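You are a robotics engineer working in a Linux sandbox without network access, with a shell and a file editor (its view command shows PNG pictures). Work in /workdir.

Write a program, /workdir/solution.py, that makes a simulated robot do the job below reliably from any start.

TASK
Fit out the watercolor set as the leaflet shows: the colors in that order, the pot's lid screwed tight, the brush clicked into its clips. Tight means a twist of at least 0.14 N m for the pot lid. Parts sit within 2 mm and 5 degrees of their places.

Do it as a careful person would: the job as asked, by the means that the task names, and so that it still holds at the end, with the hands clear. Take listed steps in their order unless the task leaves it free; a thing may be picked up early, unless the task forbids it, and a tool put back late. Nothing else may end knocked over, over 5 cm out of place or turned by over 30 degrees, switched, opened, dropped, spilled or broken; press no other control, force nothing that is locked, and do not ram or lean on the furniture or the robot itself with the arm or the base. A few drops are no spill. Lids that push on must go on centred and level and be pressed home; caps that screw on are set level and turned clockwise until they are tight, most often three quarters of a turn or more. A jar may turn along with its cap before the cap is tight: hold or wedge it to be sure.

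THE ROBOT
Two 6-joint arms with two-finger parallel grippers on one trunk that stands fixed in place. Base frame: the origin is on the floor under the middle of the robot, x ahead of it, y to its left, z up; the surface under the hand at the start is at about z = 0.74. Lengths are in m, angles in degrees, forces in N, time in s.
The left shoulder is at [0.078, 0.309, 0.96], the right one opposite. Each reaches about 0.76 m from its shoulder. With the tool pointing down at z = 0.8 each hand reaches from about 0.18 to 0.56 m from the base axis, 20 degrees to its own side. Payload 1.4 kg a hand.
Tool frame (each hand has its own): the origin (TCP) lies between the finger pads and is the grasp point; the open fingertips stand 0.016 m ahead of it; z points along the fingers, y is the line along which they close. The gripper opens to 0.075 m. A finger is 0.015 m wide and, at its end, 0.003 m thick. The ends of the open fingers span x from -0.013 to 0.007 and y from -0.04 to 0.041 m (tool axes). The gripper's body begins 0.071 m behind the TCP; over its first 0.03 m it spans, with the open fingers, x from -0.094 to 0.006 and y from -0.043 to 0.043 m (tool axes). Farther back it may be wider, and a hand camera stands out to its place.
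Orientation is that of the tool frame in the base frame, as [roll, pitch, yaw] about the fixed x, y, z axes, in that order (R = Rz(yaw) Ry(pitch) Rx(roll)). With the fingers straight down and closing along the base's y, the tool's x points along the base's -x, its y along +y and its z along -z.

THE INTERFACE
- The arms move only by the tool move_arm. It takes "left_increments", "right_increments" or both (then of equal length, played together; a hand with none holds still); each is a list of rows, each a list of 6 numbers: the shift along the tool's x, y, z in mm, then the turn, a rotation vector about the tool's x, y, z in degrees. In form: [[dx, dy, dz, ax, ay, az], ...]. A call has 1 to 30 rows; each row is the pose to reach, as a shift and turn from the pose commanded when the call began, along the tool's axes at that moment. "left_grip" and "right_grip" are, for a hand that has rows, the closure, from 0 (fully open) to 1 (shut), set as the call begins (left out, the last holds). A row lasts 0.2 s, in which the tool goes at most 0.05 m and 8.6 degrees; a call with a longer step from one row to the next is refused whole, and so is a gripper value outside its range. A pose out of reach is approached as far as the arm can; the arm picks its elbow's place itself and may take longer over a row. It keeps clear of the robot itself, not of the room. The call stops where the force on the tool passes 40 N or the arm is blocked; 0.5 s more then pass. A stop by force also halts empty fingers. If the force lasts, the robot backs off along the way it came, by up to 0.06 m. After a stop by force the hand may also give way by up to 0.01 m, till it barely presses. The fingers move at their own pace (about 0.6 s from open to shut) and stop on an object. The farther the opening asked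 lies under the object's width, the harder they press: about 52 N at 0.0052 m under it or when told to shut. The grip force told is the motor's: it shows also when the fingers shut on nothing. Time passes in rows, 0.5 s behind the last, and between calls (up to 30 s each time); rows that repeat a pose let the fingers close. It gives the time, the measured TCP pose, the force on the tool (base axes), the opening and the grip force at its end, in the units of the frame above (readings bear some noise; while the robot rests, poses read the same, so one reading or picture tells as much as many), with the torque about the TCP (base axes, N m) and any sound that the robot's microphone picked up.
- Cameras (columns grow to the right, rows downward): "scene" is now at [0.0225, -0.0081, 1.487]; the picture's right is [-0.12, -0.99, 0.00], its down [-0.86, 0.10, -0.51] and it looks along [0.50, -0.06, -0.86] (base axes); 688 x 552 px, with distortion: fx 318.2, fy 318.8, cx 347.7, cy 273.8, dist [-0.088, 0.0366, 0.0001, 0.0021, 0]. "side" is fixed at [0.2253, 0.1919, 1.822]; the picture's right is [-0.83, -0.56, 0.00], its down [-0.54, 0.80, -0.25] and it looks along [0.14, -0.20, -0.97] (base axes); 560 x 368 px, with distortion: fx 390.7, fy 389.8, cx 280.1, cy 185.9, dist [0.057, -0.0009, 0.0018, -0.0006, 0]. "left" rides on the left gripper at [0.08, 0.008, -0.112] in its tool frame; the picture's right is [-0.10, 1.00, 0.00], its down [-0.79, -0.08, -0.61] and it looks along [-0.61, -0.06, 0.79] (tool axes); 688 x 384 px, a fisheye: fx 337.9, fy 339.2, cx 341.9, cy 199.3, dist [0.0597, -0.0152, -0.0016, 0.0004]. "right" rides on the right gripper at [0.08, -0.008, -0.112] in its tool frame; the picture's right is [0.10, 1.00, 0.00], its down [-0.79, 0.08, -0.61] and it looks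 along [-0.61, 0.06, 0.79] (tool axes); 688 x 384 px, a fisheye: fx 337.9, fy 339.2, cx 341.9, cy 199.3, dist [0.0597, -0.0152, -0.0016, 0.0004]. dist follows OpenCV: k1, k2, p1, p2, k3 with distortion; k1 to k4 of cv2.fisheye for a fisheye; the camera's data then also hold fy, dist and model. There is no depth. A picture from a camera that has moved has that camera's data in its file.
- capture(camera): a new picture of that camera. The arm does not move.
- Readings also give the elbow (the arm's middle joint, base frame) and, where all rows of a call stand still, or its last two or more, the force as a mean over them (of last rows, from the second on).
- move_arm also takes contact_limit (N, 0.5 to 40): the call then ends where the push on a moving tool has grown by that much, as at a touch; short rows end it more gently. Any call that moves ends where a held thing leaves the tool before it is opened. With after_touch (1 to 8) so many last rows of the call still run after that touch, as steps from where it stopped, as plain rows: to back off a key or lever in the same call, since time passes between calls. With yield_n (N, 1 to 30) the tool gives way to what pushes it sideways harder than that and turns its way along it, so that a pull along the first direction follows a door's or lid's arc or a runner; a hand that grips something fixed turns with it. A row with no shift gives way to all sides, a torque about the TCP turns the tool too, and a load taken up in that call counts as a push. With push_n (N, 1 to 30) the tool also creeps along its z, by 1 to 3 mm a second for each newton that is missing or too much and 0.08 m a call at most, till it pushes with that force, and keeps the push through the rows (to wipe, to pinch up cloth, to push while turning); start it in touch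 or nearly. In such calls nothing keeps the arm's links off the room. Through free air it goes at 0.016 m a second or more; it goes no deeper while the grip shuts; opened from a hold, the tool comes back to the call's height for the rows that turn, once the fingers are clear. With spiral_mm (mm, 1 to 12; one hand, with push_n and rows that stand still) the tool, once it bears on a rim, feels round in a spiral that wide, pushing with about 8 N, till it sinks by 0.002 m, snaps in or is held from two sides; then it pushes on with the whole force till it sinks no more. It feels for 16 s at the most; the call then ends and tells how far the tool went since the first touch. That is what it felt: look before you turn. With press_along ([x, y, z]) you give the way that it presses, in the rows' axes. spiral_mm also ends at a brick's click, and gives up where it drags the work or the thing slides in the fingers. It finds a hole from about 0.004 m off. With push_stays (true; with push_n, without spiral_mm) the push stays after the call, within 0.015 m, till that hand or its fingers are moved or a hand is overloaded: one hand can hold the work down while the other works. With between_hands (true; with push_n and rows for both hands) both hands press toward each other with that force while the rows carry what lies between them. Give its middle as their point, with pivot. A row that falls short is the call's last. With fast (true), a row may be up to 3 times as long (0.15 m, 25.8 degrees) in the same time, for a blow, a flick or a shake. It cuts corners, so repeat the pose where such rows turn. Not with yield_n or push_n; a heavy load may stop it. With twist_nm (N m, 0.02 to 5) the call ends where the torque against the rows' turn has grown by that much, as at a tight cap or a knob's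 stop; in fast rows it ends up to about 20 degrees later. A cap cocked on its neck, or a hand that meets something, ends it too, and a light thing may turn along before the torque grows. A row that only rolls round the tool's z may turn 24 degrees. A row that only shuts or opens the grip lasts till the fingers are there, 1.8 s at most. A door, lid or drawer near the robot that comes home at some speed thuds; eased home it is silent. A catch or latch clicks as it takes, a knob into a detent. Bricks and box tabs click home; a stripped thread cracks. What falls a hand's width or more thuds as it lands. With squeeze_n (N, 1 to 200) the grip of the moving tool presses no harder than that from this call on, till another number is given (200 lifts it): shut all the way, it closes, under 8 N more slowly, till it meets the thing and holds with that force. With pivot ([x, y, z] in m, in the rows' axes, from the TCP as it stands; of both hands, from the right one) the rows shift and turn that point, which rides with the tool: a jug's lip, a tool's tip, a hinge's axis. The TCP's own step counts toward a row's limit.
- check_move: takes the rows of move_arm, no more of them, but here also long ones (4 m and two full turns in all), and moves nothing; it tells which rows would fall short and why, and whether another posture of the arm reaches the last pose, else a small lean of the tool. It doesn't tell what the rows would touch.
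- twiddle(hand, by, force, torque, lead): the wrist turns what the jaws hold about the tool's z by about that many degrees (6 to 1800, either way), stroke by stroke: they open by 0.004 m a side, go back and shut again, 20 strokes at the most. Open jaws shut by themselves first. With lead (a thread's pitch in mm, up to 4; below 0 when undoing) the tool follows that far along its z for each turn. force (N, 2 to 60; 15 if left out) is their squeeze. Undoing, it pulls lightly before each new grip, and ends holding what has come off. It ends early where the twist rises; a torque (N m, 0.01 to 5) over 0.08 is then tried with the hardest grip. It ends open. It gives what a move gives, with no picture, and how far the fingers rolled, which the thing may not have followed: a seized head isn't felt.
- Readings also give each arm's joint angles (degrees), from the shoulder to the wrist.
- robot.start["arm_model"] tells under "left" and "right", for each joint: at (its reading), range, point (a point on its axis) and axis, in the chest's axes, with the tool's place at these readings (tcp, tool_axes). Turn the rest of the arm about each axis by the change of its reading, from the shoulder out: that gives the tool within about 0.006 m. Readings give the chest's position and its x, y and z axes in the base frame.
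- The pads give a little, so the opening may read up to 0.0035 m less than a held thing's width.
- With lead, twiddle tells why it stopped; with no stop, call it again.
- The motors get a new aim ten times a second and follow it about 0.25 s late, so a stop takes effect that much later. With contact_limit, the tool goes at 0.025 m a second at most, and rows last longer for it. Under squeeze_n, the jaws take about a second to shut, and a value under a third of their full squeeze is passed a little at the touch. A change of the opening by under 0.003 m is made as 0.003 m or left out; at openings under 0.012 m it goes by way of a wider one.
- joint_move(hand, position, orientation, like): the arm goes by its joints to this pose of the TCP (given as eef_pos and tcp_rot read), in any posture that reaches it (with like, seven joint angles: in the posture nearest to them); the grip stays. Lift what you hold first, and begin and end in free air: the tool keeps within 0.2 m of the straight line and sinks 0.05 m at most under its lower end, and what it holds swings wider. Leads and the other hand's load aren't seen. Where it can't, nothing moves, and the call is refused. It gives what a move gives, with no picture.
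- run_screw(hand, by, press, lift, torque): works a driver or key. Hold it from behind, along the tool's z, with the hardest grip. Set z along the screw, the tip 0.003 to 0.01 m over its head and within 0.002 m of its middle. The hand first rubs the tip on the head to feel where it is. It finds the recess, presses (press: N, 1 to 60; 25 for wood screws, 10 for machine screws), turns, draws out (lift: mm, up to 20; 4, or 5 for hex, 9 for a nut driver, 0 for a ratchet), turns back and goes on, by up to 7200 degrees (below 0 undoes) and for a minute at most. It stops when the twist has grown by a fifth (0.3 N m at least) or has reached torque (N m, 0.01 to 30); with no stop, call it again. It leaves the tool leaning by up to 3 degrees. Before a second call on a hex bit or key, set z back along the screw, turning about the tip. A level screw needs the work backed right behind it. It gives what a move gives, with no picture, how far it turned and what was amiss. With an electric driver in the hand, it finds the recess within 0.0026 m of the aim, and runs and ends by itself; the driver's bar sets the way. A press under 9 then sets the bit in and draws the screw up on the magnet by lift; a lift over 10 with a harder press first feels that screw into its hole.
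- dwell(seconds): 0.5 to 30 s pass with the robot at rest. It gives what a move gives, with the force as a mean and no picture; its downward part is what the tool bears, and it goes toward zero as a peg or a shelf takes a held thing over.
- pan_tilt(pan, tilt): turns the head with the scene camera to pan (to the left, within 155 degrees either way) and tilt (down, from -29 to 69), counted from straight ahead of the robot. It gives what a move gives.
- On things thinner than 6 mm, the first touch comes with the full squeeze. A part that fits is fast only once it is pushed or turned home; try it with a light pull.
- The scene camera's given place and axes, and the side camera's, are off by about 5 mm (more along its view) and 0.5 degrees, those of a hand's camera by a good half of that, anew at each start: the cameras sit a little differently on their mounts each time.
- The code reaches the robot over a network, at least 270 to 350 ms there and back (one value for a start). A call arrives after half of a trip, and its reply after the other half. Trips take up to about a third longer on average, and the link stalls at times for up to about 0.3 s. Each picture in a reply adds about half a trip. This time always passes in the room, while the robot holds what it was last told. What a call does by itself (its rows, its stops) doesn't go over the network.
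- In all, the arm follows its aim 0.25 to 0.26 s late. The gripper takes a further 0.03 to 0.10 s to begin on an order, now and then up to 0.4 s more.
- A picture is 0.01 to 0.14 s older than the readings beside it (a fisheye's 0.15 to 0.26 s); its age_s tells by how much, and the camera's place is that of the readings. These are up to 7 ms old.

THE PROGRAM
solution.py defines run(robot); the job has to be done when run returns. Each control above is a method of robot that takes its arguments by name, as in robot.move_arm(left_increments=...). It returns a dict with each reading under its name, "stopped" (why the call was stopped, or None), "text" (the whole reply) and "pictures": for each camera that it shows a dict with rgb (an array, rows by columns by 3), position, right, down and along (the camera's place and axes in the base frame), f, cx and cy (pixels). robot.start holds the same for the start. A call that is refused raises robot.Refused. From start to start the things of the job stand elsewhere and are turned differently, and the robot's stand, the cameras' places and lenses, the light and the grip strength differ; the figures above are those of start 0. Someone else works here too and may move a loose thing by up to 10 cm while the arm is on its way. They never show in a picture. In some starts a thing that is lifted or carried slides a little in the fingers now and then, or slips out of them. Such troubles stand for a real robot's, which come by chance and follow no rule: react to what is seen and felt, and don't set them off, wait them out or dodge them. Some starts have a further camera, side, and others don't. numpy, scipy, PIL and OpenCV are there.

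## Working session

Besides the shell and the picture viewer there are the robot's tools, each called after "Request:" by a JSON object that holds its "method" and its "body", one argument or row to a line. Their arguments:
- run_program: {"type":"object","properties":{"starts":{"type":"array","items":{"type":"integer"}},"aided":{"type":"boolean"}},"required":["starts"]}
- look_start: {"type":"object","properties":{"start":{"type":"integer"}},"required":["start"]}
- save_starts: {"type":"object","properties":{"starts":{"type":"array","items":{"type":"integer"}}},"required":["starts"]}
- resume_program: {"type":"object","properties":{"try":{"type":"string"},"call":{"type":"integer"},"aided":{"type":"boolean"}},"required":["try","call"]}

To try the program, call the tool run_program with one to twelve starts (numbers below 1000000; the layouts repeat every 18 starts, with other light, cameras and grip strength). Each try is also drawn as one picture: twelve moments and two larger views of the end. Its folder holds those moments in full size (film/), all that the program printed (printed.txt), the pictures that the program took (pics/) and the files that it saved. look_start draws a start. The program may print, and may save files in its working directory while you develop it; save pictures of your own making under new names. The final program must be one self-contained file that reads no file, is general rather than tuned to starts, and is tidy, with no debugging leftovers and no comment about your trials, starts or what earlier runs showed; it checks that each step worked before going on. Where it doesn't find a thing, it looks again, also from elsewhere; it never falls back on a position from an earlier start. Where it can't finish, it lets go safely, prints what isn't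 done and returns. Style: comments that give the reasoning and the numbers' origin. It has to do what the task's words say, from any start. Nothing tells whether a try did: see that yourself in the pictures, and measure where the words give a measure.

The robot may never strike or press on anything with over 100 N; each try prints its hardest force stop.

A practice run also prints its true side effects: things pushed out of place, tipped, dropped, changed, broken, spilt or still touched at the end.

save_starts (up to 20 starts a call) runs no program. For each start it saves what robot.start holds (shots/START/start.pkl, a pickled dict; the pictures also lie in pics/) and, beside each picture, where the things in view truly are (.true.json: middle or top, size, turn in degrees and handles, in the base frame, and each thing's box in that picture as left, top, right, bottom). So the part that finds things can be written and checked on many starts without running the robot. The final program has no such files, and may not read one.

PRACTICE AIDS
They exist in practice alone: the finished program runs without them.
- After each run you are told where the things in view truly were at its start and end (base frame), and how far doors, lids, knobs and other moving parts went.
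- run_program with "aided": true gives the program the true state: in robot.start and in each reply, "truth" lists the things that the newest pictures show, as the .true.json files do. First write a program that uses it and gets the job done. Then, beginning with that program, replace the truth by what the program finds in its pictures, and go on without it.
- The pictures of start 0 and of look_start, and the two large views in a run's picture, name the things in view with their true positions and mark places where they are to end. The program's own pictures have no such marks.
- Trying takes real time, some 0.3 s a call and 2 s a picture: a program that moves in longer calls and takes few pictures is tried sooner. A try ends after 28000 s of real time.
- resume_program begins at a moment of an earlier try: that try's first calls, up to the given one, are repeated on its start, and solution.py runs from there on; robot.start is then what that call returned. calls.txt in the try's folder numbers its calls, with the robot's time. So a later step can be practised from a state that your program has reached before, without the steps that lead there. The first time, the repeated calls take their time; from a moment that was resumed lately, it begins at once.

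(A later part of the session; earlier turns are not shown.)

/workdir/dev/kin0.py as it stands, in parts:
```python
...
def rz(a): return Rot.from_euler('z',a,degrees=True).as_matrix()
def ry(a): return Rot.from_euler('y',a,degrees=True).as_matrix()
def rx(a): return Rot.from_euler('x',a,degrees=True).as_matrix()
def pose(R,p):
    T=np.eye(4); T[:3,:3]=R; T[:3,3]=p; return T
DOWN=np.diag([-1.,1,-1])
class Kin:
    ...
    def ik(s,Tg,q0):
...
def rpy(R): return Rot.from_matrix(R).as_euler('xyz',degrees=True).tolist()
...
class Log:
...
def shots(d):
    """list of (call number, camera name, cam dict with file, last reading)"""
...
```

View /workdir/tmp/a.png

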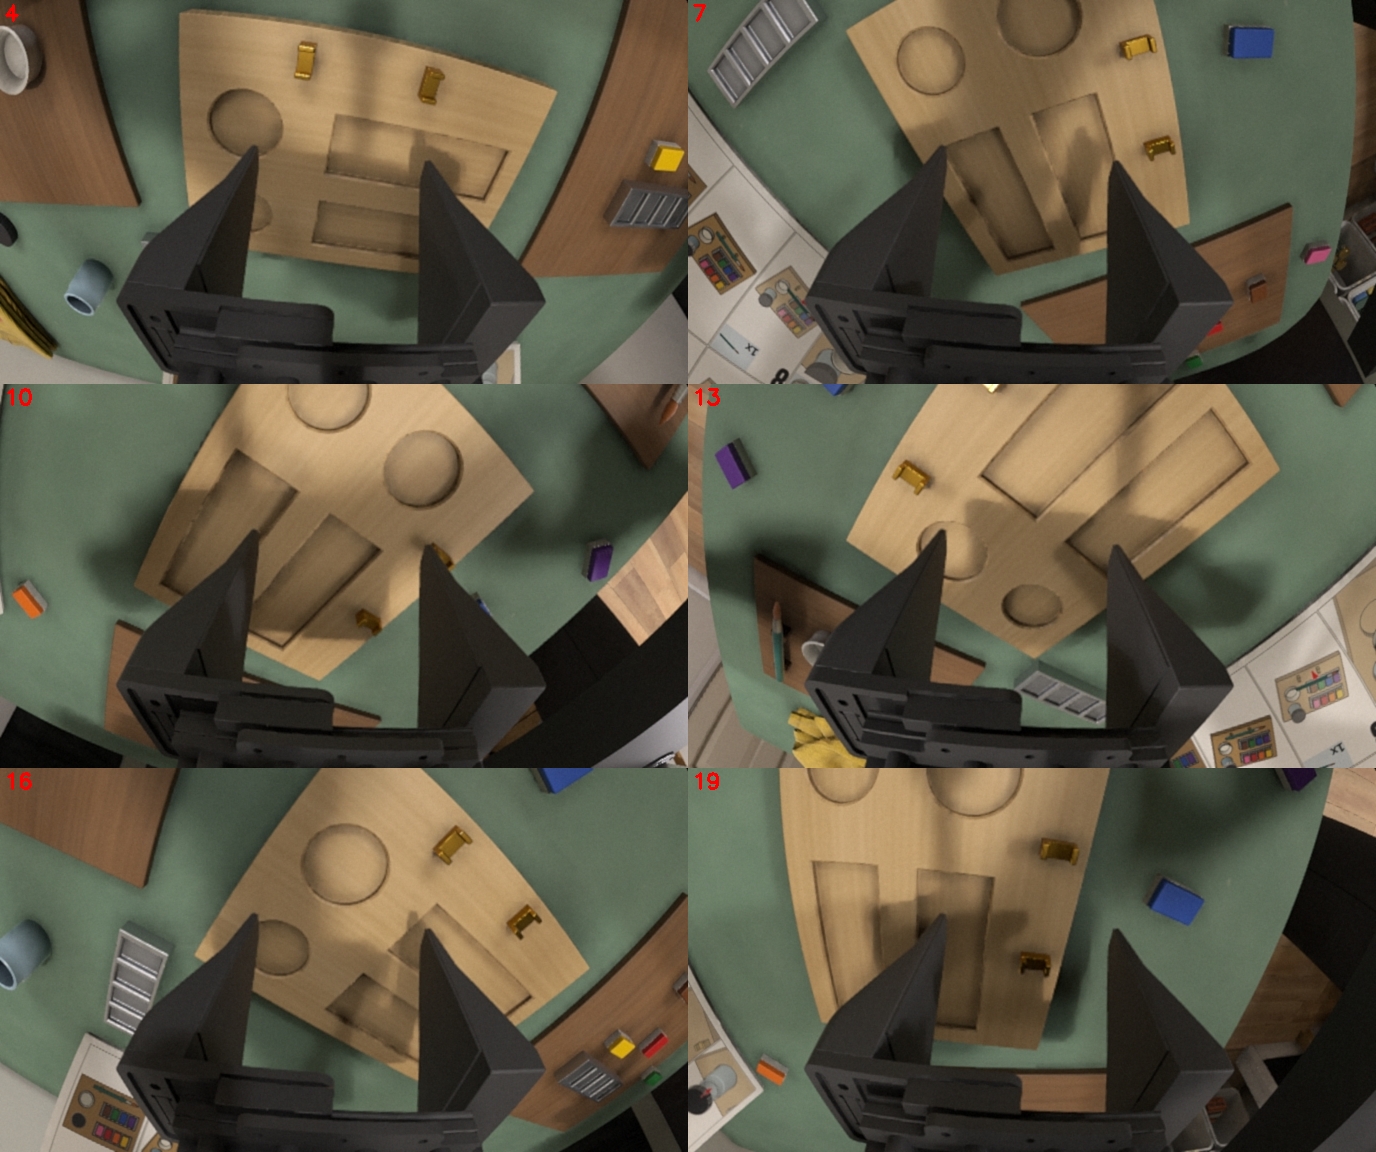

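View /workdir/tmp/b.png

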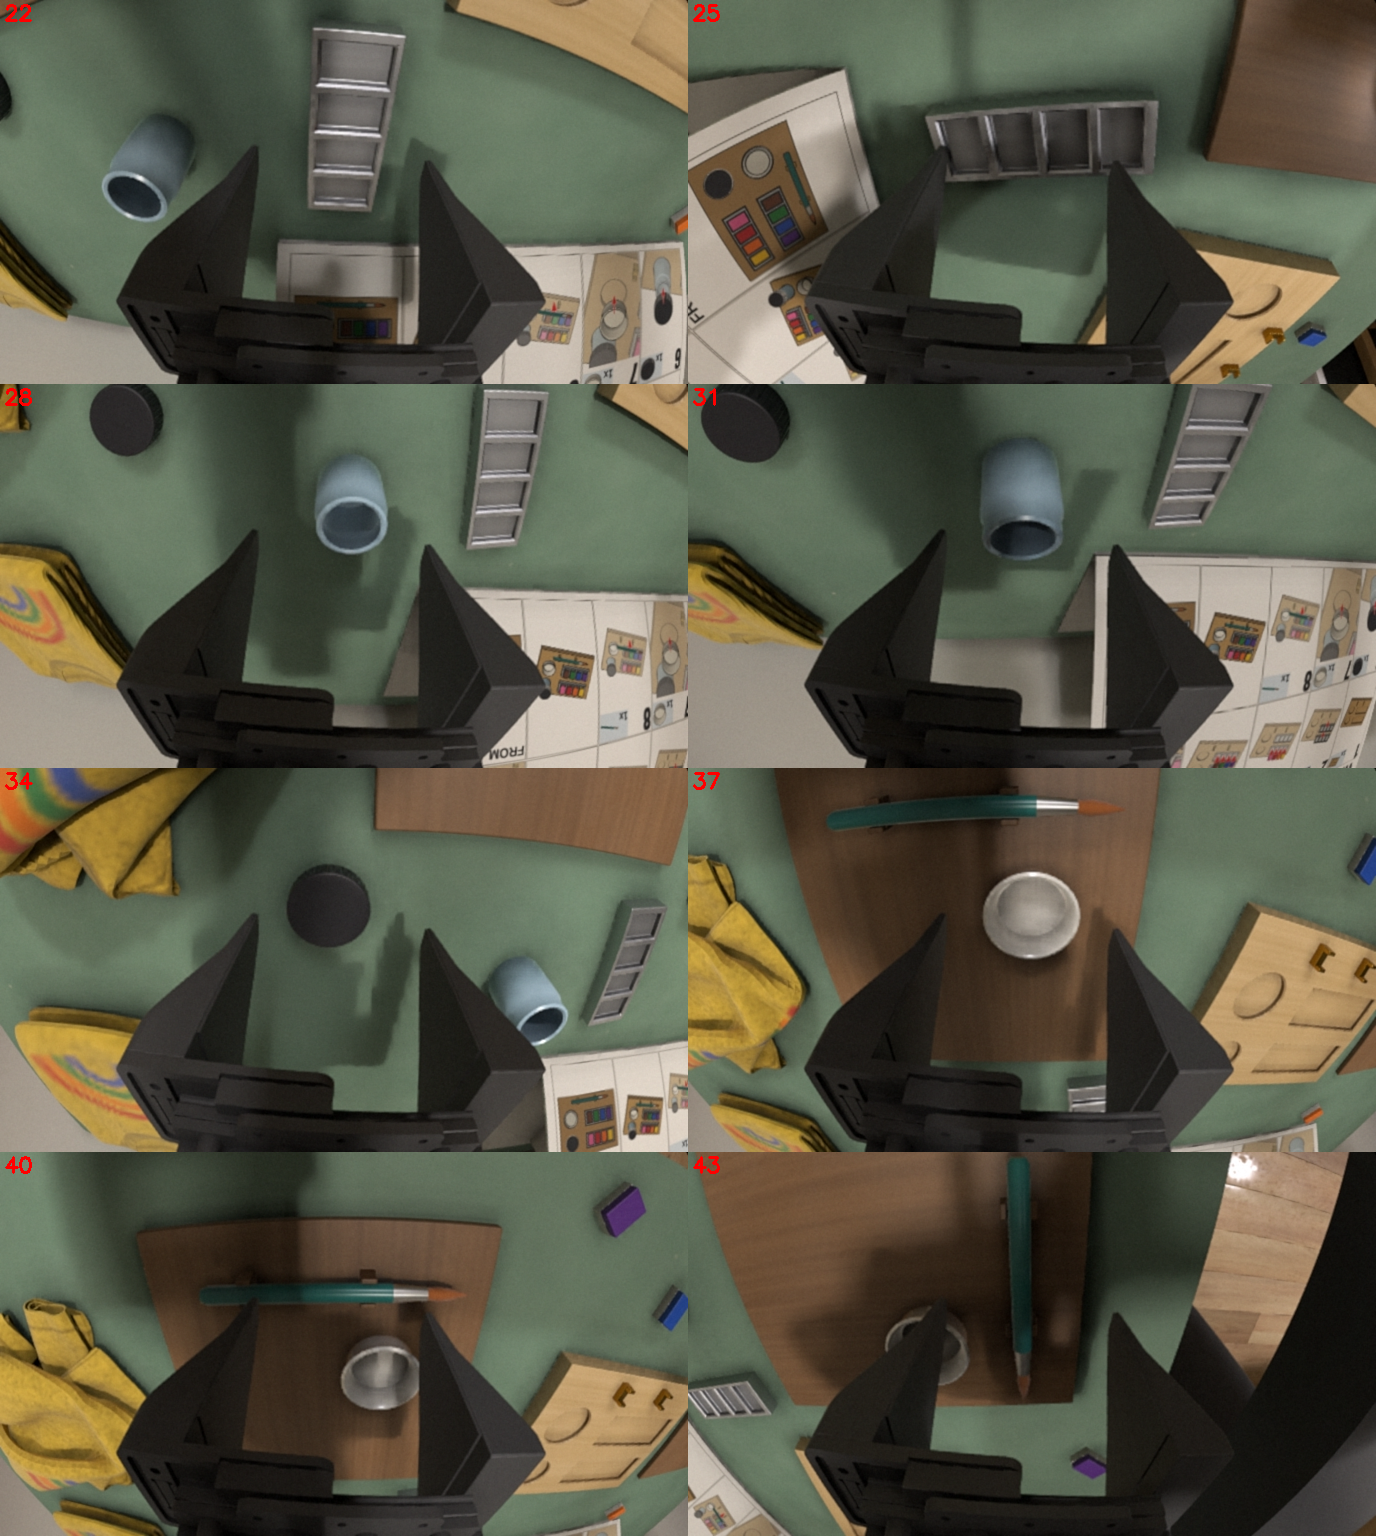

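View /workdir/tmp/c.png

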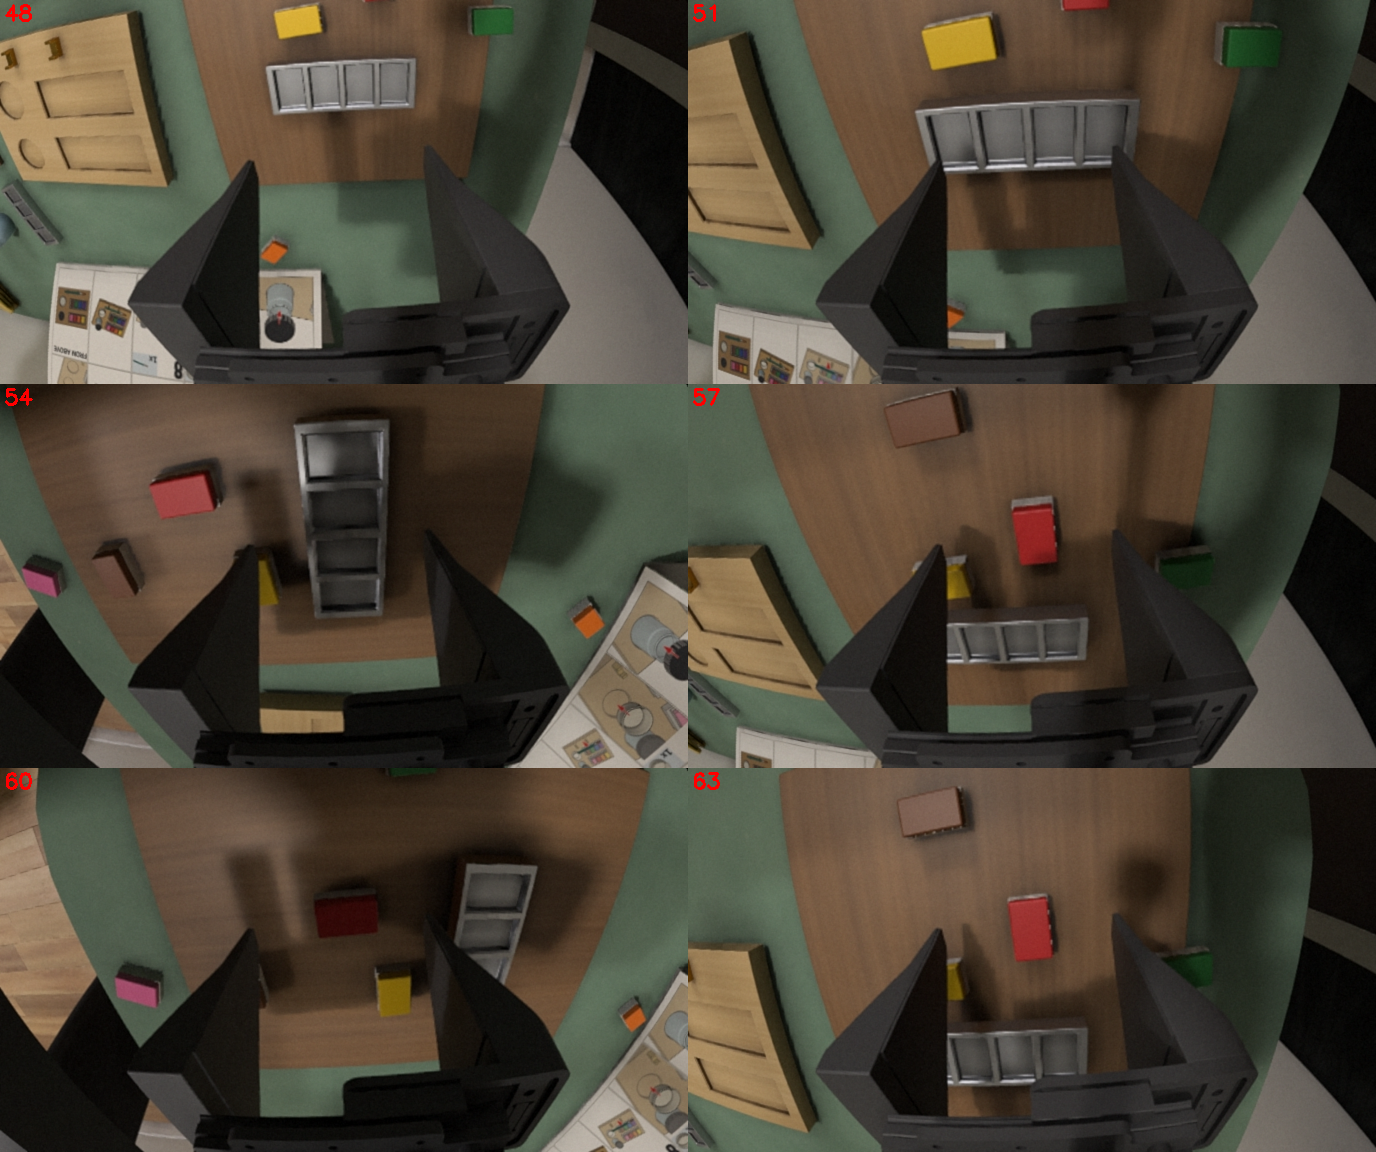

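```bash
cd /workdir/dev; cat > vis0.py <<'E'
import numpy as np, cv2
from kin0 import *
class Cam:
    def __init__(s,c):
        s.c=c
        s.rgb=c['rgb'] if 'rgb' in c else cv2.imread(c['file'])[:,:,::-1].copy()
        R=np.array([c['right'],c['down'],c['along']]).T; u,_,v=np.linalg.svd(R)
        s.T=pose(u@v,c['position']); s.fx,s.fy,s.cx,s.cy=c['f'],c['fy'],c['cx'],c['cy']; s.k=np.array(c['dist']); s.fish=c['model']=='fisheye'
        s.h,s.w=s.rgb.shape[:2]
    def px(s,X):
        x,y,z=X[...,0],X[...,1],X[...,2]; k=s.k
        if s.fish:
            r=np.hypot(x,y)+1e-12; t=np.arctan2(r,z); t2=np.minimum(t*t,3.)
            g=t*(1+t2*(k[0]+t2*(k[1]+t2*(k[2]+t2*k[3]))))/r
            a,b=g*x,g*y
        else:
            x=x/z;y=y/z;r2=x*x+y*y;g=1+r2*(k[0]+r2*(k[1]+r2*k[4]))
            a=x*g+2*k[2]*x*y+k[3]*(r2+2*x*x);b=y*g+k[2]*(r2+2*y*y)+2*k[3]*x*y
        return np.stack([s.fx*a+s.cx,s.fy*b+s.cy],-1)
    def ray(s,uv):
        uv=np.asarray(uv,float).reshape(-1,1,2); K=np.array([[s.fx,0,s.cx],[0,s.fy,s.cy],[0,0,1]])
        p=cv2.fisheye.undistortPoints(uv,K,s.k) if s.fish else cv2.undistortPoints(uv,K,s.k)
        d=np.c_[p.reshape(-1,2),np.ones(len(p))]; return d/np.linalg.norm(d,axis=1)[:,None]
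def app(T,P): return np.asarray(P)@T[:3,:3].T+T[:3,3]
inv=np.linalg.inv
def vec2T(v): return pose(Rot.from_rotvec(v[3:6]).as_matrix(),v[:3])
def T2vec(T): return np.r_[T[:3,3],Rot.from_matrix(T[:3,:3]).as_rotvec()]
def ortho(cam,Tco,z,xr,yr,res=0.0002):
    xs=np.arange(xr[0],xr[1],res); ys=np.arange(yr[1],yr[0],-res)
    X,Y=np.meshgrid(xs,ys); uv=cam.px(app(Tco,np.stack([X,Y,0*X+z],-1))).astype(np.float32)
    return cv2.remap(cam.rgb,uv[...,0],uv[...,1],cv2.INTER_CUBIC)
def save(f,rgb): cv2.imwrite(f,np.ascontiguousarray(rgb[:,:,::-1]))
def seg(a,b,step=0.003,trim=0.001):
    a,b=np.array(a,float),np.array(b,float);L=np.linalg.norm(b-a);n=max(2,int(L/step));t=(b-a)/L
    return a+np.linspace(trim,L-trim,n)[:,None]*t,np.tile(t,(n,1))
def rect(cx,cy,w,h,z,step=0.003):
    c=[(cx-w/2,cy-h/2,z),(cx+w/2,cy-h/2,z),(cx+w/2,cy+h/2,z),(cx-w/2,cy+h/2,z)]
    o=[seg(c[i],c[(i+1)%4],step) for i in range(4)]
    return np.vstack([a for a,b in o]),np.vstack([b for a,b in o])
def circ(cx,cy,r,z,n=48):
    a=np.arange(n)*2*np.pi/n
    return np.c_[cx+r*np.cos(a),cy+r*np.sin(a),0*a+z],np.c_[-np.sin(a),np.cos(a),0*a]
def draw(cam,Tco,P,sc=2,col=(255,0,255),im=None):
    if im is None: im=cv2.resize(cam.rgb,None,fx=sc,fy=sc,interpolation=cv2.INTER_CUBIC)
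    for u in cam.px(app(Tco,P)):
        cv2.circle(im,tuple(np.round(((u+.5)*sc-.5)*16).astype(int).tolist()),12,col,-1,cv2.LINE_AA,4)
    return im
E
cat > t1.py <<'E'
from vis0 import *
from scipy.optimize import least_squares
S={s[0]:s for s in shots('../runs/004_start8')}
# block frame: x along 210 towards round recesses, y away from the clips
Tb=pose(rz(-97),[.432,-.013,.74])
H=0.016
cor={'A':(-.105,-.08,H),'B':(.105,-.08,H),'C':(.105,.08,H),'D':(-.105,.08,H)}
for n in (4,7,10,13,16,19):
    c=Cam(S[n][2]); Tco=inv(c.T)@Tb
    print(n,{k:c.px(app(Tco,v)).round().tolist() for k,v in cor.items()})
    # coarse fit to colour mask
    im=cv2.GaussianBlur(c.rgb,(0,0),1).astype(float)+3
    rg=im[...,0]/im[...,1]; gb=im[...,1]/im[...,2]
    m=((rg>1.1)&(rg<1.42)&(gb>1.3)&(im[...,0]>45)).astype(np.uint8)
    m=cv2.morphologyEx(m,cv2.MORPH_OPEN,np.ones((5,5)))
    green=(rg<0.95).astype(np.uint8)
    f=cv2.GaussianBlur(m.astype(np.float32)-green,(0,0),1.)
    P,T=rect(0,0,.21,.16,H)
    for R in (50,30,15,8,4,3,3):
        X=app(Tco,P); uv=c.px(X); t=c.px(app(Tco,P+1e-4*T))-uv; t/=np.linalg.norm(t,axis=1)[:,None]; nn=np.c_[-t[:,1],t[:,0]]
        ss=np.arange(-R,R+.1,.5); pts=(uv[:,None]+ss[None,:,None]*nn[:,None]).astype(np.float32)
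        v=cv2.remap(f,pts[...,0],pts[...,1],cv2.INTER_LINEAR,borderMode=cv2.BORDER_REPLICATE)
        g=v[:,:-4]-v[:,4:]; j=g.argmax(1); ok=(g.max(1)>0.7)&(uv[:,0]>0)&(uv[:,0]<687)&(uv[:,1]>0)&(uv[:,1]<383)
        tg=uv+ss[j+2][:,None]*nn
        r=least_squares(lambda x:np.r_[((c.px(app(vec2T(x)@Tco,P[ok]))-tg[ok])*nn[ok]).sum(1),x*[50,50,50,5,5,5]],np.zeros(6),loss='cauchy',f_scale=max(.5,R/8))
        Tco=vec2T(r.x)@Tco
    d=T2vec(inv(c.T)@Tb@inv(Tco)); print('  ',ok.sum(),np.abs(r.fun).mean().round(2),(d[:3]*1e3).round(1),np.degrees(d[3:]).round(2))
    o=ortho(c,Tco,H,(-.115,.115),(-.09,.09),0.00033)
    np.save(f'/workdir/tmp/T{n}.npy',Tco)
    globals().setdefault('O',[]).append(o)
save('../tmp/a.png',np.vstack([np.hstack(O[i:i+2]) for i in (0,2,4)]))
E
python3 t1.py
```

```text
4 {'A': [548.0, 99.0], 'B': [171.0, 8.0], 'C': [179.0, 237.0], 'D': [443.0, 278.0]}
   185 0.33 [2.7 8.8 3.1] [ 1.98 -2.84  1.19]
7 {'A': [492.0, 221.0], 'B': [447.0, -102.0], 'C': [150.0, 8.0], 'D': [294.0, 265.0]}
   157 0.46 [ 2.8  1.8 -1.7] [ 1.92 -2.18  2.11]
10 {'A': [318.0, 286.0], 'B': [549.0, 106.0], 'C': [350.0, -125.0], 'D': [133.0, 177.0]}
   128 0.23 [ 6.4 -4.6 -3.8] [ 0.85 -0.51  3.28]
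13 {'A': [393.0, -141.0], 'B': [151.0, 160.0], 'C': [335.0, 280.0], 'D': [579.0, 102.0]}
   144 0.24 [5.8 1.9 5.1] [-0.74 -2.97  1.01]
16 {'A': [576.0, 205.0], 'B': [361.0, -58.0], 'C': [178.0, 178.0], 'D': [409.0, 314.0]}
   177 0.16 [-0.1  2.5 -0.8] [ 1.59 -2.26  2.23]
19 {'A': [344.0, 272.0], 'B': [452.0, -70.0], 'C': [100.0, -109.0], 'D': [125.0, 235.0]}
   141 0.26 [ 1.7  0.6 -2.8] [ 1.99 -0.82  2.83]
```

View /workdir/tmp/a.png

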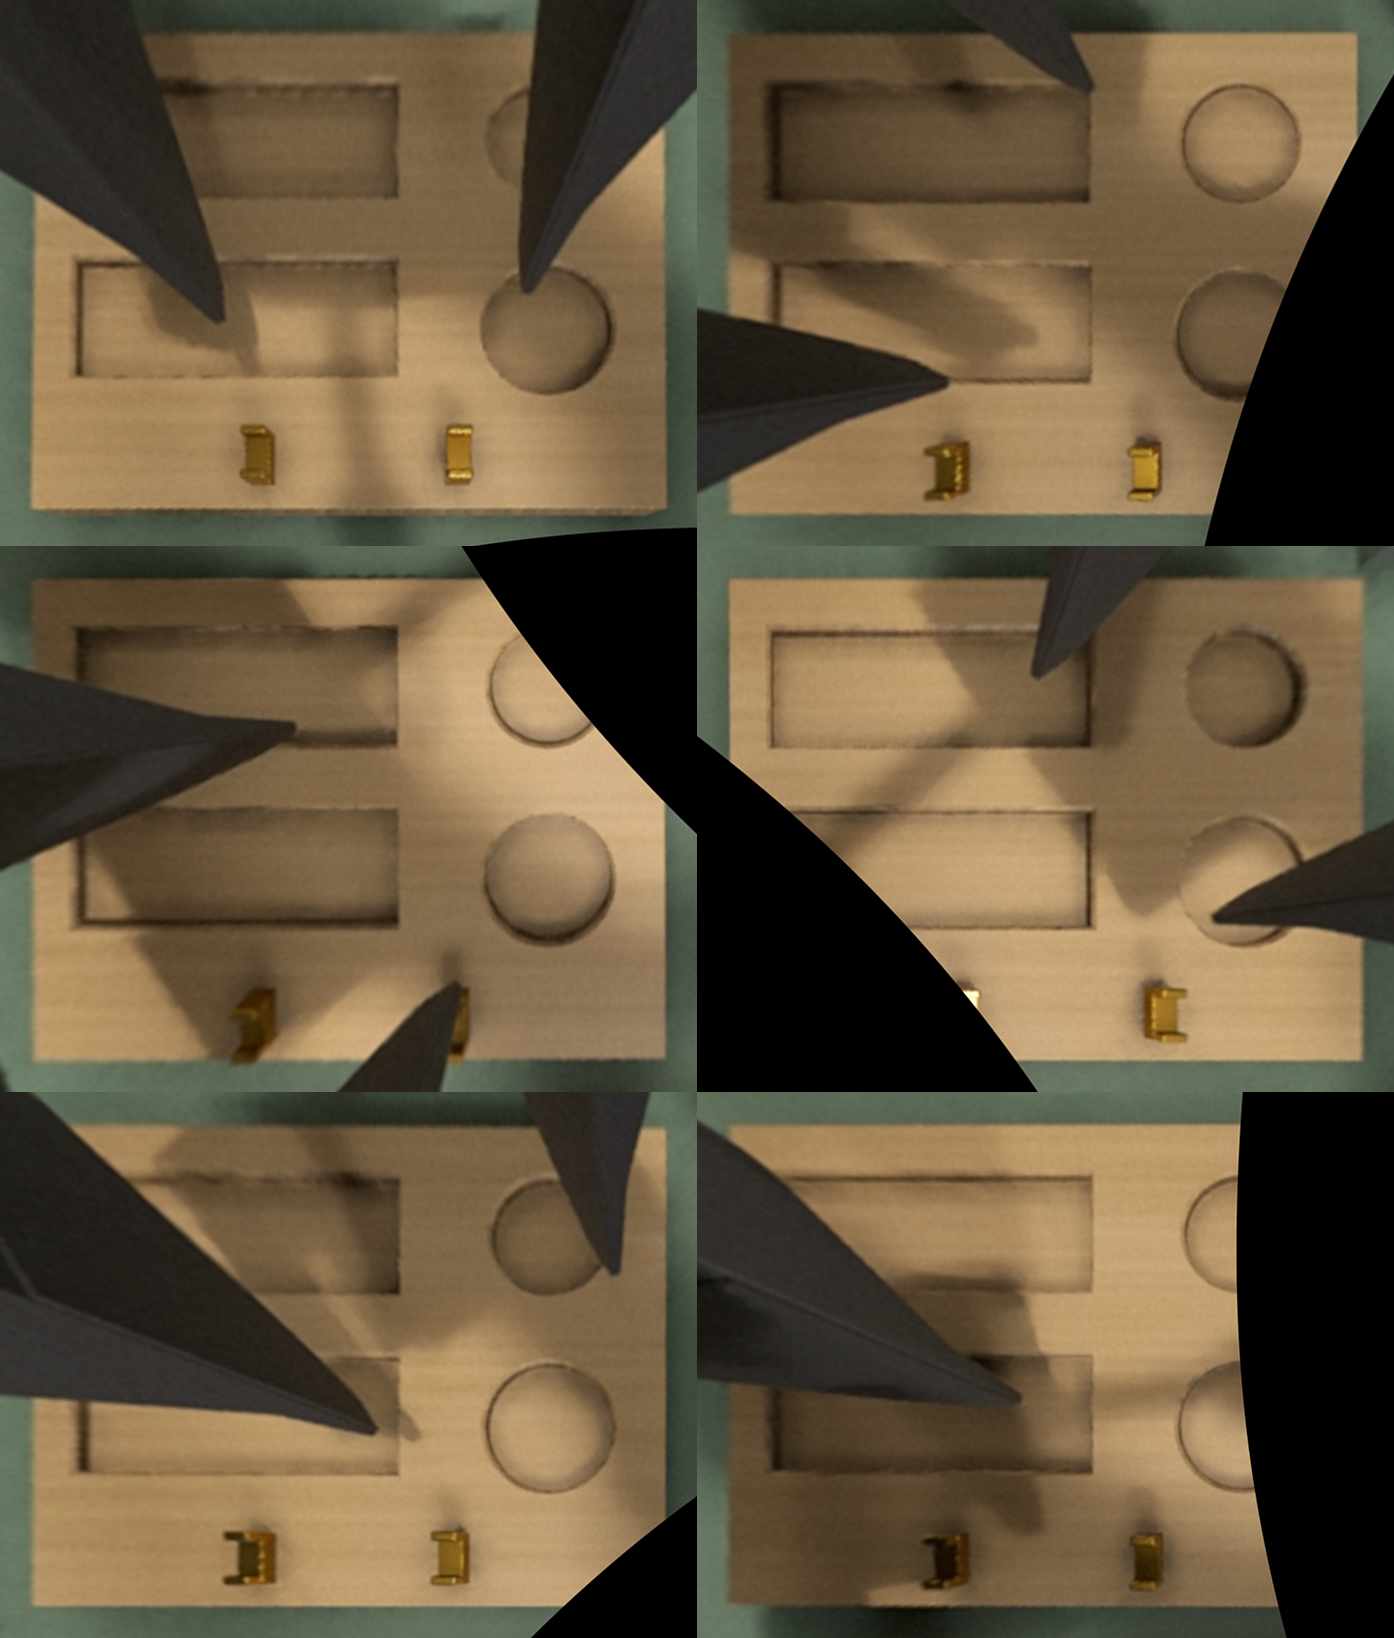

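```bash
cd /workdir; cat > solution.py <<'E'
import sys; sys.path.insert(0,'/workdir/dev')
from kin0 import *
inv=np.linalg.inv
def run(robot):
    robot=Log(robot); s=robot.start
    K={h:Kin(s['arm_model'][h],np.array(s['chest position'])) for h in('left','right')}
    blk=[t for t in s['truth'] if 'block' in t['name']][0]; c=np.array(blk['centre'])
    rng=np.random.default_rng(int(c[0]*1000))
    cmd={}
    def jm(h,T):
        r=robot.joint_move(hand=h,position=T[:3,3].tolist(),orientation=rpy(T[:3,:3])); cmd[h]=T; return r
    def path(h,T):
        A=cmd[h]; D=inv(A)@T; rv=Rot.from_matrix(D[:3,:3]).as_rotvec()
        n=max(2,int(np.ceil(max(np.linalg.norm(D[:3,3])/0.03,np.degrees(np.linalg.norm(rv))/7))))
        q=K[h].ik(A,K[h].at)[0]; rows=[]
        for i in range(1,n+1):
            f=i/n; q2,ok=K[h].ik(A@pose(Rot.from_rotvec(rv*f).as_matrix(),D[:3,3]*f),q)
            if not ok or np.abs(q2-q).max()>.4 or q2[3]>np.radians(84) or q2[2]<np.radians(15): return None
            q=q2; rows.append(np.r_[D[:3,3]*f*1e3,np.degrees(rv*f)].tolist())
        return rows if n<=30 else None
    park={'left':pose(DOWN,[.2,.5,.95]),'right':pose(DOWN,[.2,-.5,.95])}
    for h in park: jm(h,park[h])
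    robot.capture(camera='scene')
    for h,sg in (('right',-1),('left',1)):
        jm(h,pose(DOWN,[.33,sg*.13,.93]))
        n=0
        for it in range(3000):
            az=np.degrees(np.arctan2(c[1]-sg*.3,c[0]-.06))
            yaw=az+rng.uniform(-105,105); pitch=rng.uniform(-30,40)
            R=rz(yaw)@ry(-pitch)@rx(rng.uniform(-12,12))@DOWN
            d=rng.uniform(.04,.16)
            look=R@np.array([-.35,0,.93])
            p=c+np.r_[rng.uniform(-.04,.04,2),0]-look*d
            if p[2]<.82 or (p+R@[.08,0,-.112])[2]<.85 or p[0]>c[0]+.05: continue
            T=pose(R,p); rows=path(h,T)
            if rows is None: continue
            r=robot.move_arm(**{h+'_increments':rows}); cmd[h]=T
            if r['stopped']: print(r['stopped']); break
            robot.dwell(seconds=.5); robot.capture(camera=h); n+=1
            if n%4==0:
                for k in range(2):
                    T=T@pose(Rot.from_rotvec(rng.normal(0,.01,3)).as_matrix(),rng.normal(0,.003,3)); rows=path(h,T)
                    if rows is None: break
                    robot.move_arm(**{h+'_increments':rows}); cmd[h]=T
                    robot.dwell(seconds=.5); robot.capture(camera=h)
            if n>=28: break
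        jm(h,pose(DOWN,[.33,sg*.13,.93])); jm(h,park[h])
        for g in (.25,.5,.75,1.,0):
            robot.move_arm(**{h+'_increments':[[0]*6]*4,h+'_grip':g}); robot.capture(camera=h)
E
```

```text
(no output)
```

Request:
{"method": "run_program", "body": {
  "starts": [8,5,11,4],
  "aided": true
}}

```text
start 8: the program ran to its end; ended at 366 s after 281 calls; force stops 0; side effects: none; picture: runs/005_start8/film.png
truly, at the start (base frame, m): paint set block middle [0.432, -0.013, 0.755], turned -97.0 degrees; pan rack middle [0.44, 0.253, 0.754], turned -90.0 degrees; pan rack middle [0.566, -0.163, 0.746], turned -1.0 degrees; watercolor cake middle [0.392, 0.227, 0.755], turned -175.0 degrees; watercolor cake middle [0.623, 0.168, 0.747], turned 50.0 degrees; watercolor cake middle [0.366, 0.279, 0.755], turned -87.0 degrees; watercolor cake middle [0.229, 0.232, 0.747], turned 68.0 degrees; watercolor cake middle [0.235, -0.108, 0.747], turned -132.0 degrees; watercolor cake middle [0.292, -0.014, 0.747], turned -108.0 degrees; watercolor cake middle [0.393, 0.359, 0.755], turned 6.0 degrees; watercolor cake middle [0.307, 0.237, 0.755], turned -176.0 degrees; water pot middle [0.579, -0.265, 0.763], turned -91.0 degrees; mixing dish middle [0.351, -0.242, 0.757], turned -143.0 degrees; pot lid middle [0.532, -0.393, 0.746], turned -3.0 degrees; travel brush middle [0.3, -0.273, 0.761], turned -87.0 degrees; pan board middle [0.4, 0.253, 0.744], turned -90.0 degrees
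truly, at the end (base frame, m): paint set block middle [0.432, -0.013, 0.755], turned -97.0 degrees; pan rack middle [0.44, 0.253, 0.754], turned -90.0 degrees; pan rack middle [0.566, -0.163, 0.746], turned -1.0 degrees; watercolor cake middle [0.392, 0.227, 0.755], turned -175.0 degrees; watercolor cake middle [0.623, 0.168, 0.747], turned 50.0 degrees; watercolor cake middle [0.366, 0.279, 0.755], turned -87.0 degrees; watercolor cake middle [0.229, 0.232, 0.747], turned 68.0 degrees; watercolor cake middle [0.235, -0.108, 0.747], turned -132.0 degrees; watercolor cake middle [0.292, -0.014, 0.747], turned -108.0 degrees; watercolor cake middle [0.393, 0.359, 0.755], turned 6.0 degrees; watercolor cake middle [0.307, 0.237, 0.755], turned -176.0 degrees; water pot middle [0.579, -0.265, 0.763], turned -91.0 degrees; mixing dish middle [0.351, -0.242, 0.757], turned -143.0 degrees; pot lid middle [0.532, -0.393, 0.746], turned -3.0 degrees; travel brush middle [0.3, -0.273, 0.761], turned -87.0 degrees; yellow t-shirt middle [0.422, -0.523, 0.762], its own corners (two of the hem, then the upper outer ends) [[0.371, -0.53, 0.745], [0.39, -0.521, 0.742], [0.46, -0.58, 0.741], [0.338, -0.445, 0.741]], the middle of its top edge [0.47, -0.479, 0.742], 22% lying open

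start 5: the program ran to its end; ended at 379 s after 281 calls; force stops 0; side effects: none; picture: runs/005_start5/film.png
truly, at the start (base frame, m): paint set block middle [0.448, -0.007, 0.755], turned -176.0 degrees; pan rack middle [0.49, 0.253, 0.754], turned -90.0 degrees; pan rack middle [0.628, 0.024, 0.746], turned 96.0 degrees; watercolor cake middle [0.43, 0.213, 0.755], turned 70.0 degrees; watercolor cake middle [0.477, 0.133, 0.752], turned -16.0 degrees; watercolor cake middle [0.422, 0.29, 0.755], turned -16.0 degrees; watercolor cake middle [0.554, 0.279, 0.755], turned -79.0 degrees; watercolor cake middle [0.546, 0.368, 0.753], turned -162.0 degrees; watercolor cake middle [0.563, 0.147, 0.755], turned 140.0 degrees; watercolor cake middle [0.465, 0.358, 0.755], turned 159.0 degrees; watercolor cake middle [0.284, 0.209, 0.747], turned -18.0 degrees; water pot middle [0.637, -0.113, 0.763], turned 171.0 degrees; mixing dish middle [0.422, -0.301, 0.757], turned 53.0 degrees; pot lid middle [0.726, -0.241, 0.746], turned 120.0 degrees; travel brush middle [0.351, -0.24, 0.761], turned -88.0 degrees; yellow t-shirt middle [0.472, -0.523, 0.762], its own corners (two of the hem, then the upper outer ends) [[0.421, -0.53, 0.745], [0.44, -0.521, 0.742], [0.51, -0.58, 0.741], [0.388, -0.445, 0.741]], the middle of its top edge [0.52, -0.479, 0.742], 22% lying open
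truly, at the end (base frame, m): paint set block middle [0.448, -0.007, 0.755], turned -176.0 degrees; pan rack middle [0.49, 0.253, 0.754], turned -90.0 degrees; pan rack middle [0.628, 0.024, 0.746], turned 96.0 degrees; watercolor cake middle [0.43, 0.213, 0.755], turned 70.0 degrees; watercolor cake middle [0.477, 0.133, 0.752], turned -16.0 degrees; watercolor cake middle [0.422, 0.29, 0.755], turned -16.0 degrees; watercolor cake middle [0.554, 0.279, 0.755], turned -79.0 degrees; watercolor cake middle [0.546, 0.368, 0.753], turned -162.0 degrees; watercolor cake middle [0.563, 0.147, 0.755], turned 140.0 degrees; watercolor cake middle [0.465, 0.358, 0.755], turned 159.0 degrees; watercolor cake middle [0.284, 0.209, 0.747], turned -18.0 degrees; water pot middle [0.637, -0.113, 0.763], turned 171.0 degrees; mixing dish middle [0.422, -0.301, 0.757], turned 53.0 degrees; pot lid middle [0.726, -0.241, 0.746], turned 120.0 degrees; travel brush middle [0.351, -0.24, 0.761], turned -88.0 degrees; yellow t-shirt middle [0.472, -0.523, 0.762], its own corners (two of the hem, then the upper outer ends) [[0.421, -0.53, 0.745], [0.44, -0.521, 0.742], [0.51, -0.58, 0.741], [0.388, -0.445, 0.741]], the middle of its top edge [0.52, -0.479, 0.742], 22% lying open

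start 11: the program ran to its end; ended at 411 s after 281 calls; force stops 0; side effects: none; picture: runs/005_start11/film.png
truly, at the start (base frame, m): paint set block middle [0.37, -0.006, 0.755], turned -78.0 degrees; pan rack middle [0.38, 0.286, 0.754], turned 77.0 degrees; pan rack middle [0.345, 0.159, 0.754], turned 175.0 degrees; watercolor cake middle [0.316, 0.227, 0.755], turned -93.0 degrees; watercolor cake middle [0.254, 0.408, 0.747], turned -27.0 degrees; watercolor cake middle [0.316, 0.279, 0.755], turned -87.0 degrees; watercolor cake middle [0.22, 0.072, 0.747], turned -50.0 degrees; watercolor cake middle [0.534, 0.2, 0.747], turned -104.0 degrees; watercolor cake middle [0.242, 0.303, 0.755], turned 53.0 degrees; watercolor cake middle [0.319, 0.368, 0.753], turned -172.0 degrees; watercolor cake middle [0.204, -0.059, 0.747], turned 108.0 degrees; water pot middle [0.526, 0.122, 0.763], turned 97.0 degrees; mixing dish middle [0.331, -0.214, 0.757], turned -85.0 degrees; pot lid middle [0.435, -0.35, 0.754], turned -27.0 degrees; travel brush middle [0.282, -0.266, 0.761], turned -82.0 degrees; pan board middle [0.35, 0.253, 0.744], turned -90.0 degrees
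truly, at the end (base frame, m): paint set block middle [0.37, -0.006, 0.755], turned -78.0 degrees; pan rack middle [0.38, 0.286, 0.754], turned 77.0 degrees; pan rack middle [0.345, 0.159, 0.754], turned 175.0 degrees; watercolor cake middle [0.316, 0.227, 0.755], turned -93.0 degrees; watercolor cake middle [0.254, 0.408, 0.747], turned -27.0 degrees; watercolor cake middle [0.316, 0.279, 0.755], turned -87.0 degrees; watercolor cake middle [0.22, 0.072, 0.747], turned -50.0 degrees; watercolor cake middle [0.534, 0.2, 0.747], turned -104.0 degrees; watercolor cake middle [0.242, 0.303, 0.755], turned 53.0 degrees; watercolor cake middle [0.319, 0.368, 0.753], turned -172.0 degrees; watercolor cake middle [0.204, -0.059, 0.747], turned 108.0 degrees; water pot middle [0.526, 0.122, 0.763], turned 97.0 degrees; mixing dish middle [0.331, -0.214, 0.757], turned -85.0 degrees; pot lid middle [0.435, -0.35, 0.754], turned -27.0 degrees; travel brush middle [0.282, -0.266, 0.761], turned -82.0 degrees; yellow t-shirt middle [0.372, -0.523, 0.762], its own corners (two of the hem, then the upper outer ends) [[0.321, -0.53, 0.745], [0.34, -0.521, 0.742], [0.41, -0.58, 0.741], [0.288, -0.445, 0.741]], the middle of its top edge [0.42, -0.479, 0.742], 22% lying open

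start 4: the program ran to its end; ended at 423 s after 281 calls; force stops 0; side effects: none; picture: runs/005_start4/film.png
truly, at the start (base frame, m): paint set block middle [0.405, -0.085, 0.755], turned 83.0 degrees; pan rack middle [0.438, 0.161, 0.754], turned -89.0 degrees; pan rack middle [0.485, 0.288, 0.752], turned -13.0 degrees; watercolor cake middle [0.364, 0.134, 0.755], turned -92.0 degrees; watercolor cake middle [0.382, 0.079, 0.755], turned 27.0 degrees; watercolor cake middle [0.364, 0.186, 0.755], turned -86.0 degrees; watercolor cake middle [0.274, 0.105, 0.755], turned 167.0 degrees; watercolor cake middle [0.523, 0.081, 0.755], turned 170.0 degrees; watercolor cake middle [0.504, 0.18, 0.755], turned -31.0 degrees; watercolor cake middle [0.377, 0.26, 0.755], turned -157.0 degrees; watercolor cake middle [0.571, 0.014, 0.747], turned -174.0 degrees; water pot middle [0.558, -0.26, 0.758], turned 95.0 degrees; mixing dish middle [0.378, -0.319, 0.757], turned 116.0 degrees; pot lid middle [0.237, -0.316, 0.746], turned -109.0 degrees; travel brush middle [0.325, -0.335, 0.761], turned -90.0 degrees; pan board middle [0.398, 0.16, 0.744], turned -89.0 degrees
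truly, at the end (base frame, m): paint set block middle [0.405, -0.085, 0.755], turned 83.0 degrees; pan rack middle [0.438, 0.161, 0.754], turned -89.0 degrees; pan rack middle [0.485, 0.288, 0.752], turned -13.0 degrees; watercolor cake middle [0.364, 0.134, 0.755], turned -92.0 degrees; watercolor cake middle [0.382, 0.079, 0.755], turned 27.0 degrees; watercolor cake middle [0.364, 0.186, 0.755], turned -86.0 degrees; watercolor cake middle [0.274, 0.105, 0.755], turned 167.0 degrees; watercolor cake middle [0.523, 0.081, 0.755], turned 170.0 degrees; watercolor cake middle [0.504, 0.18, 0.755], turned -31.0 degrees; watercolor cake middle [0.377, 0.26, 0.755], turned -157.0 degrees; watercolor cake middle [0.571, 0.014, 0.747], turned -174.0 degrees; water pot middle [0.558, -0.26, 0.758], turned 95.0 degrees; mixing dish middle [0.378, -0.319, 0.757], turned 116.0 degrees; pot lid middle [0.237, -0.316, 0.746], turned -109.0 degrees; travel brush middle [0.325, -0.335, 0.761], turned -90.0 degrees; yellow t-shirt middle [0.422, -0.623, 0.762], its own corners (two of the hem, then the upper outer ends) [[0.371, -0.63, 0.745], [0.39, -0.621, 0.742], [0.46, -0.68, 0.741], [0.338, -0.545, 0.741]], the middle of its top edge [0.47, -0.579, 0.742], 22% lying open
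```

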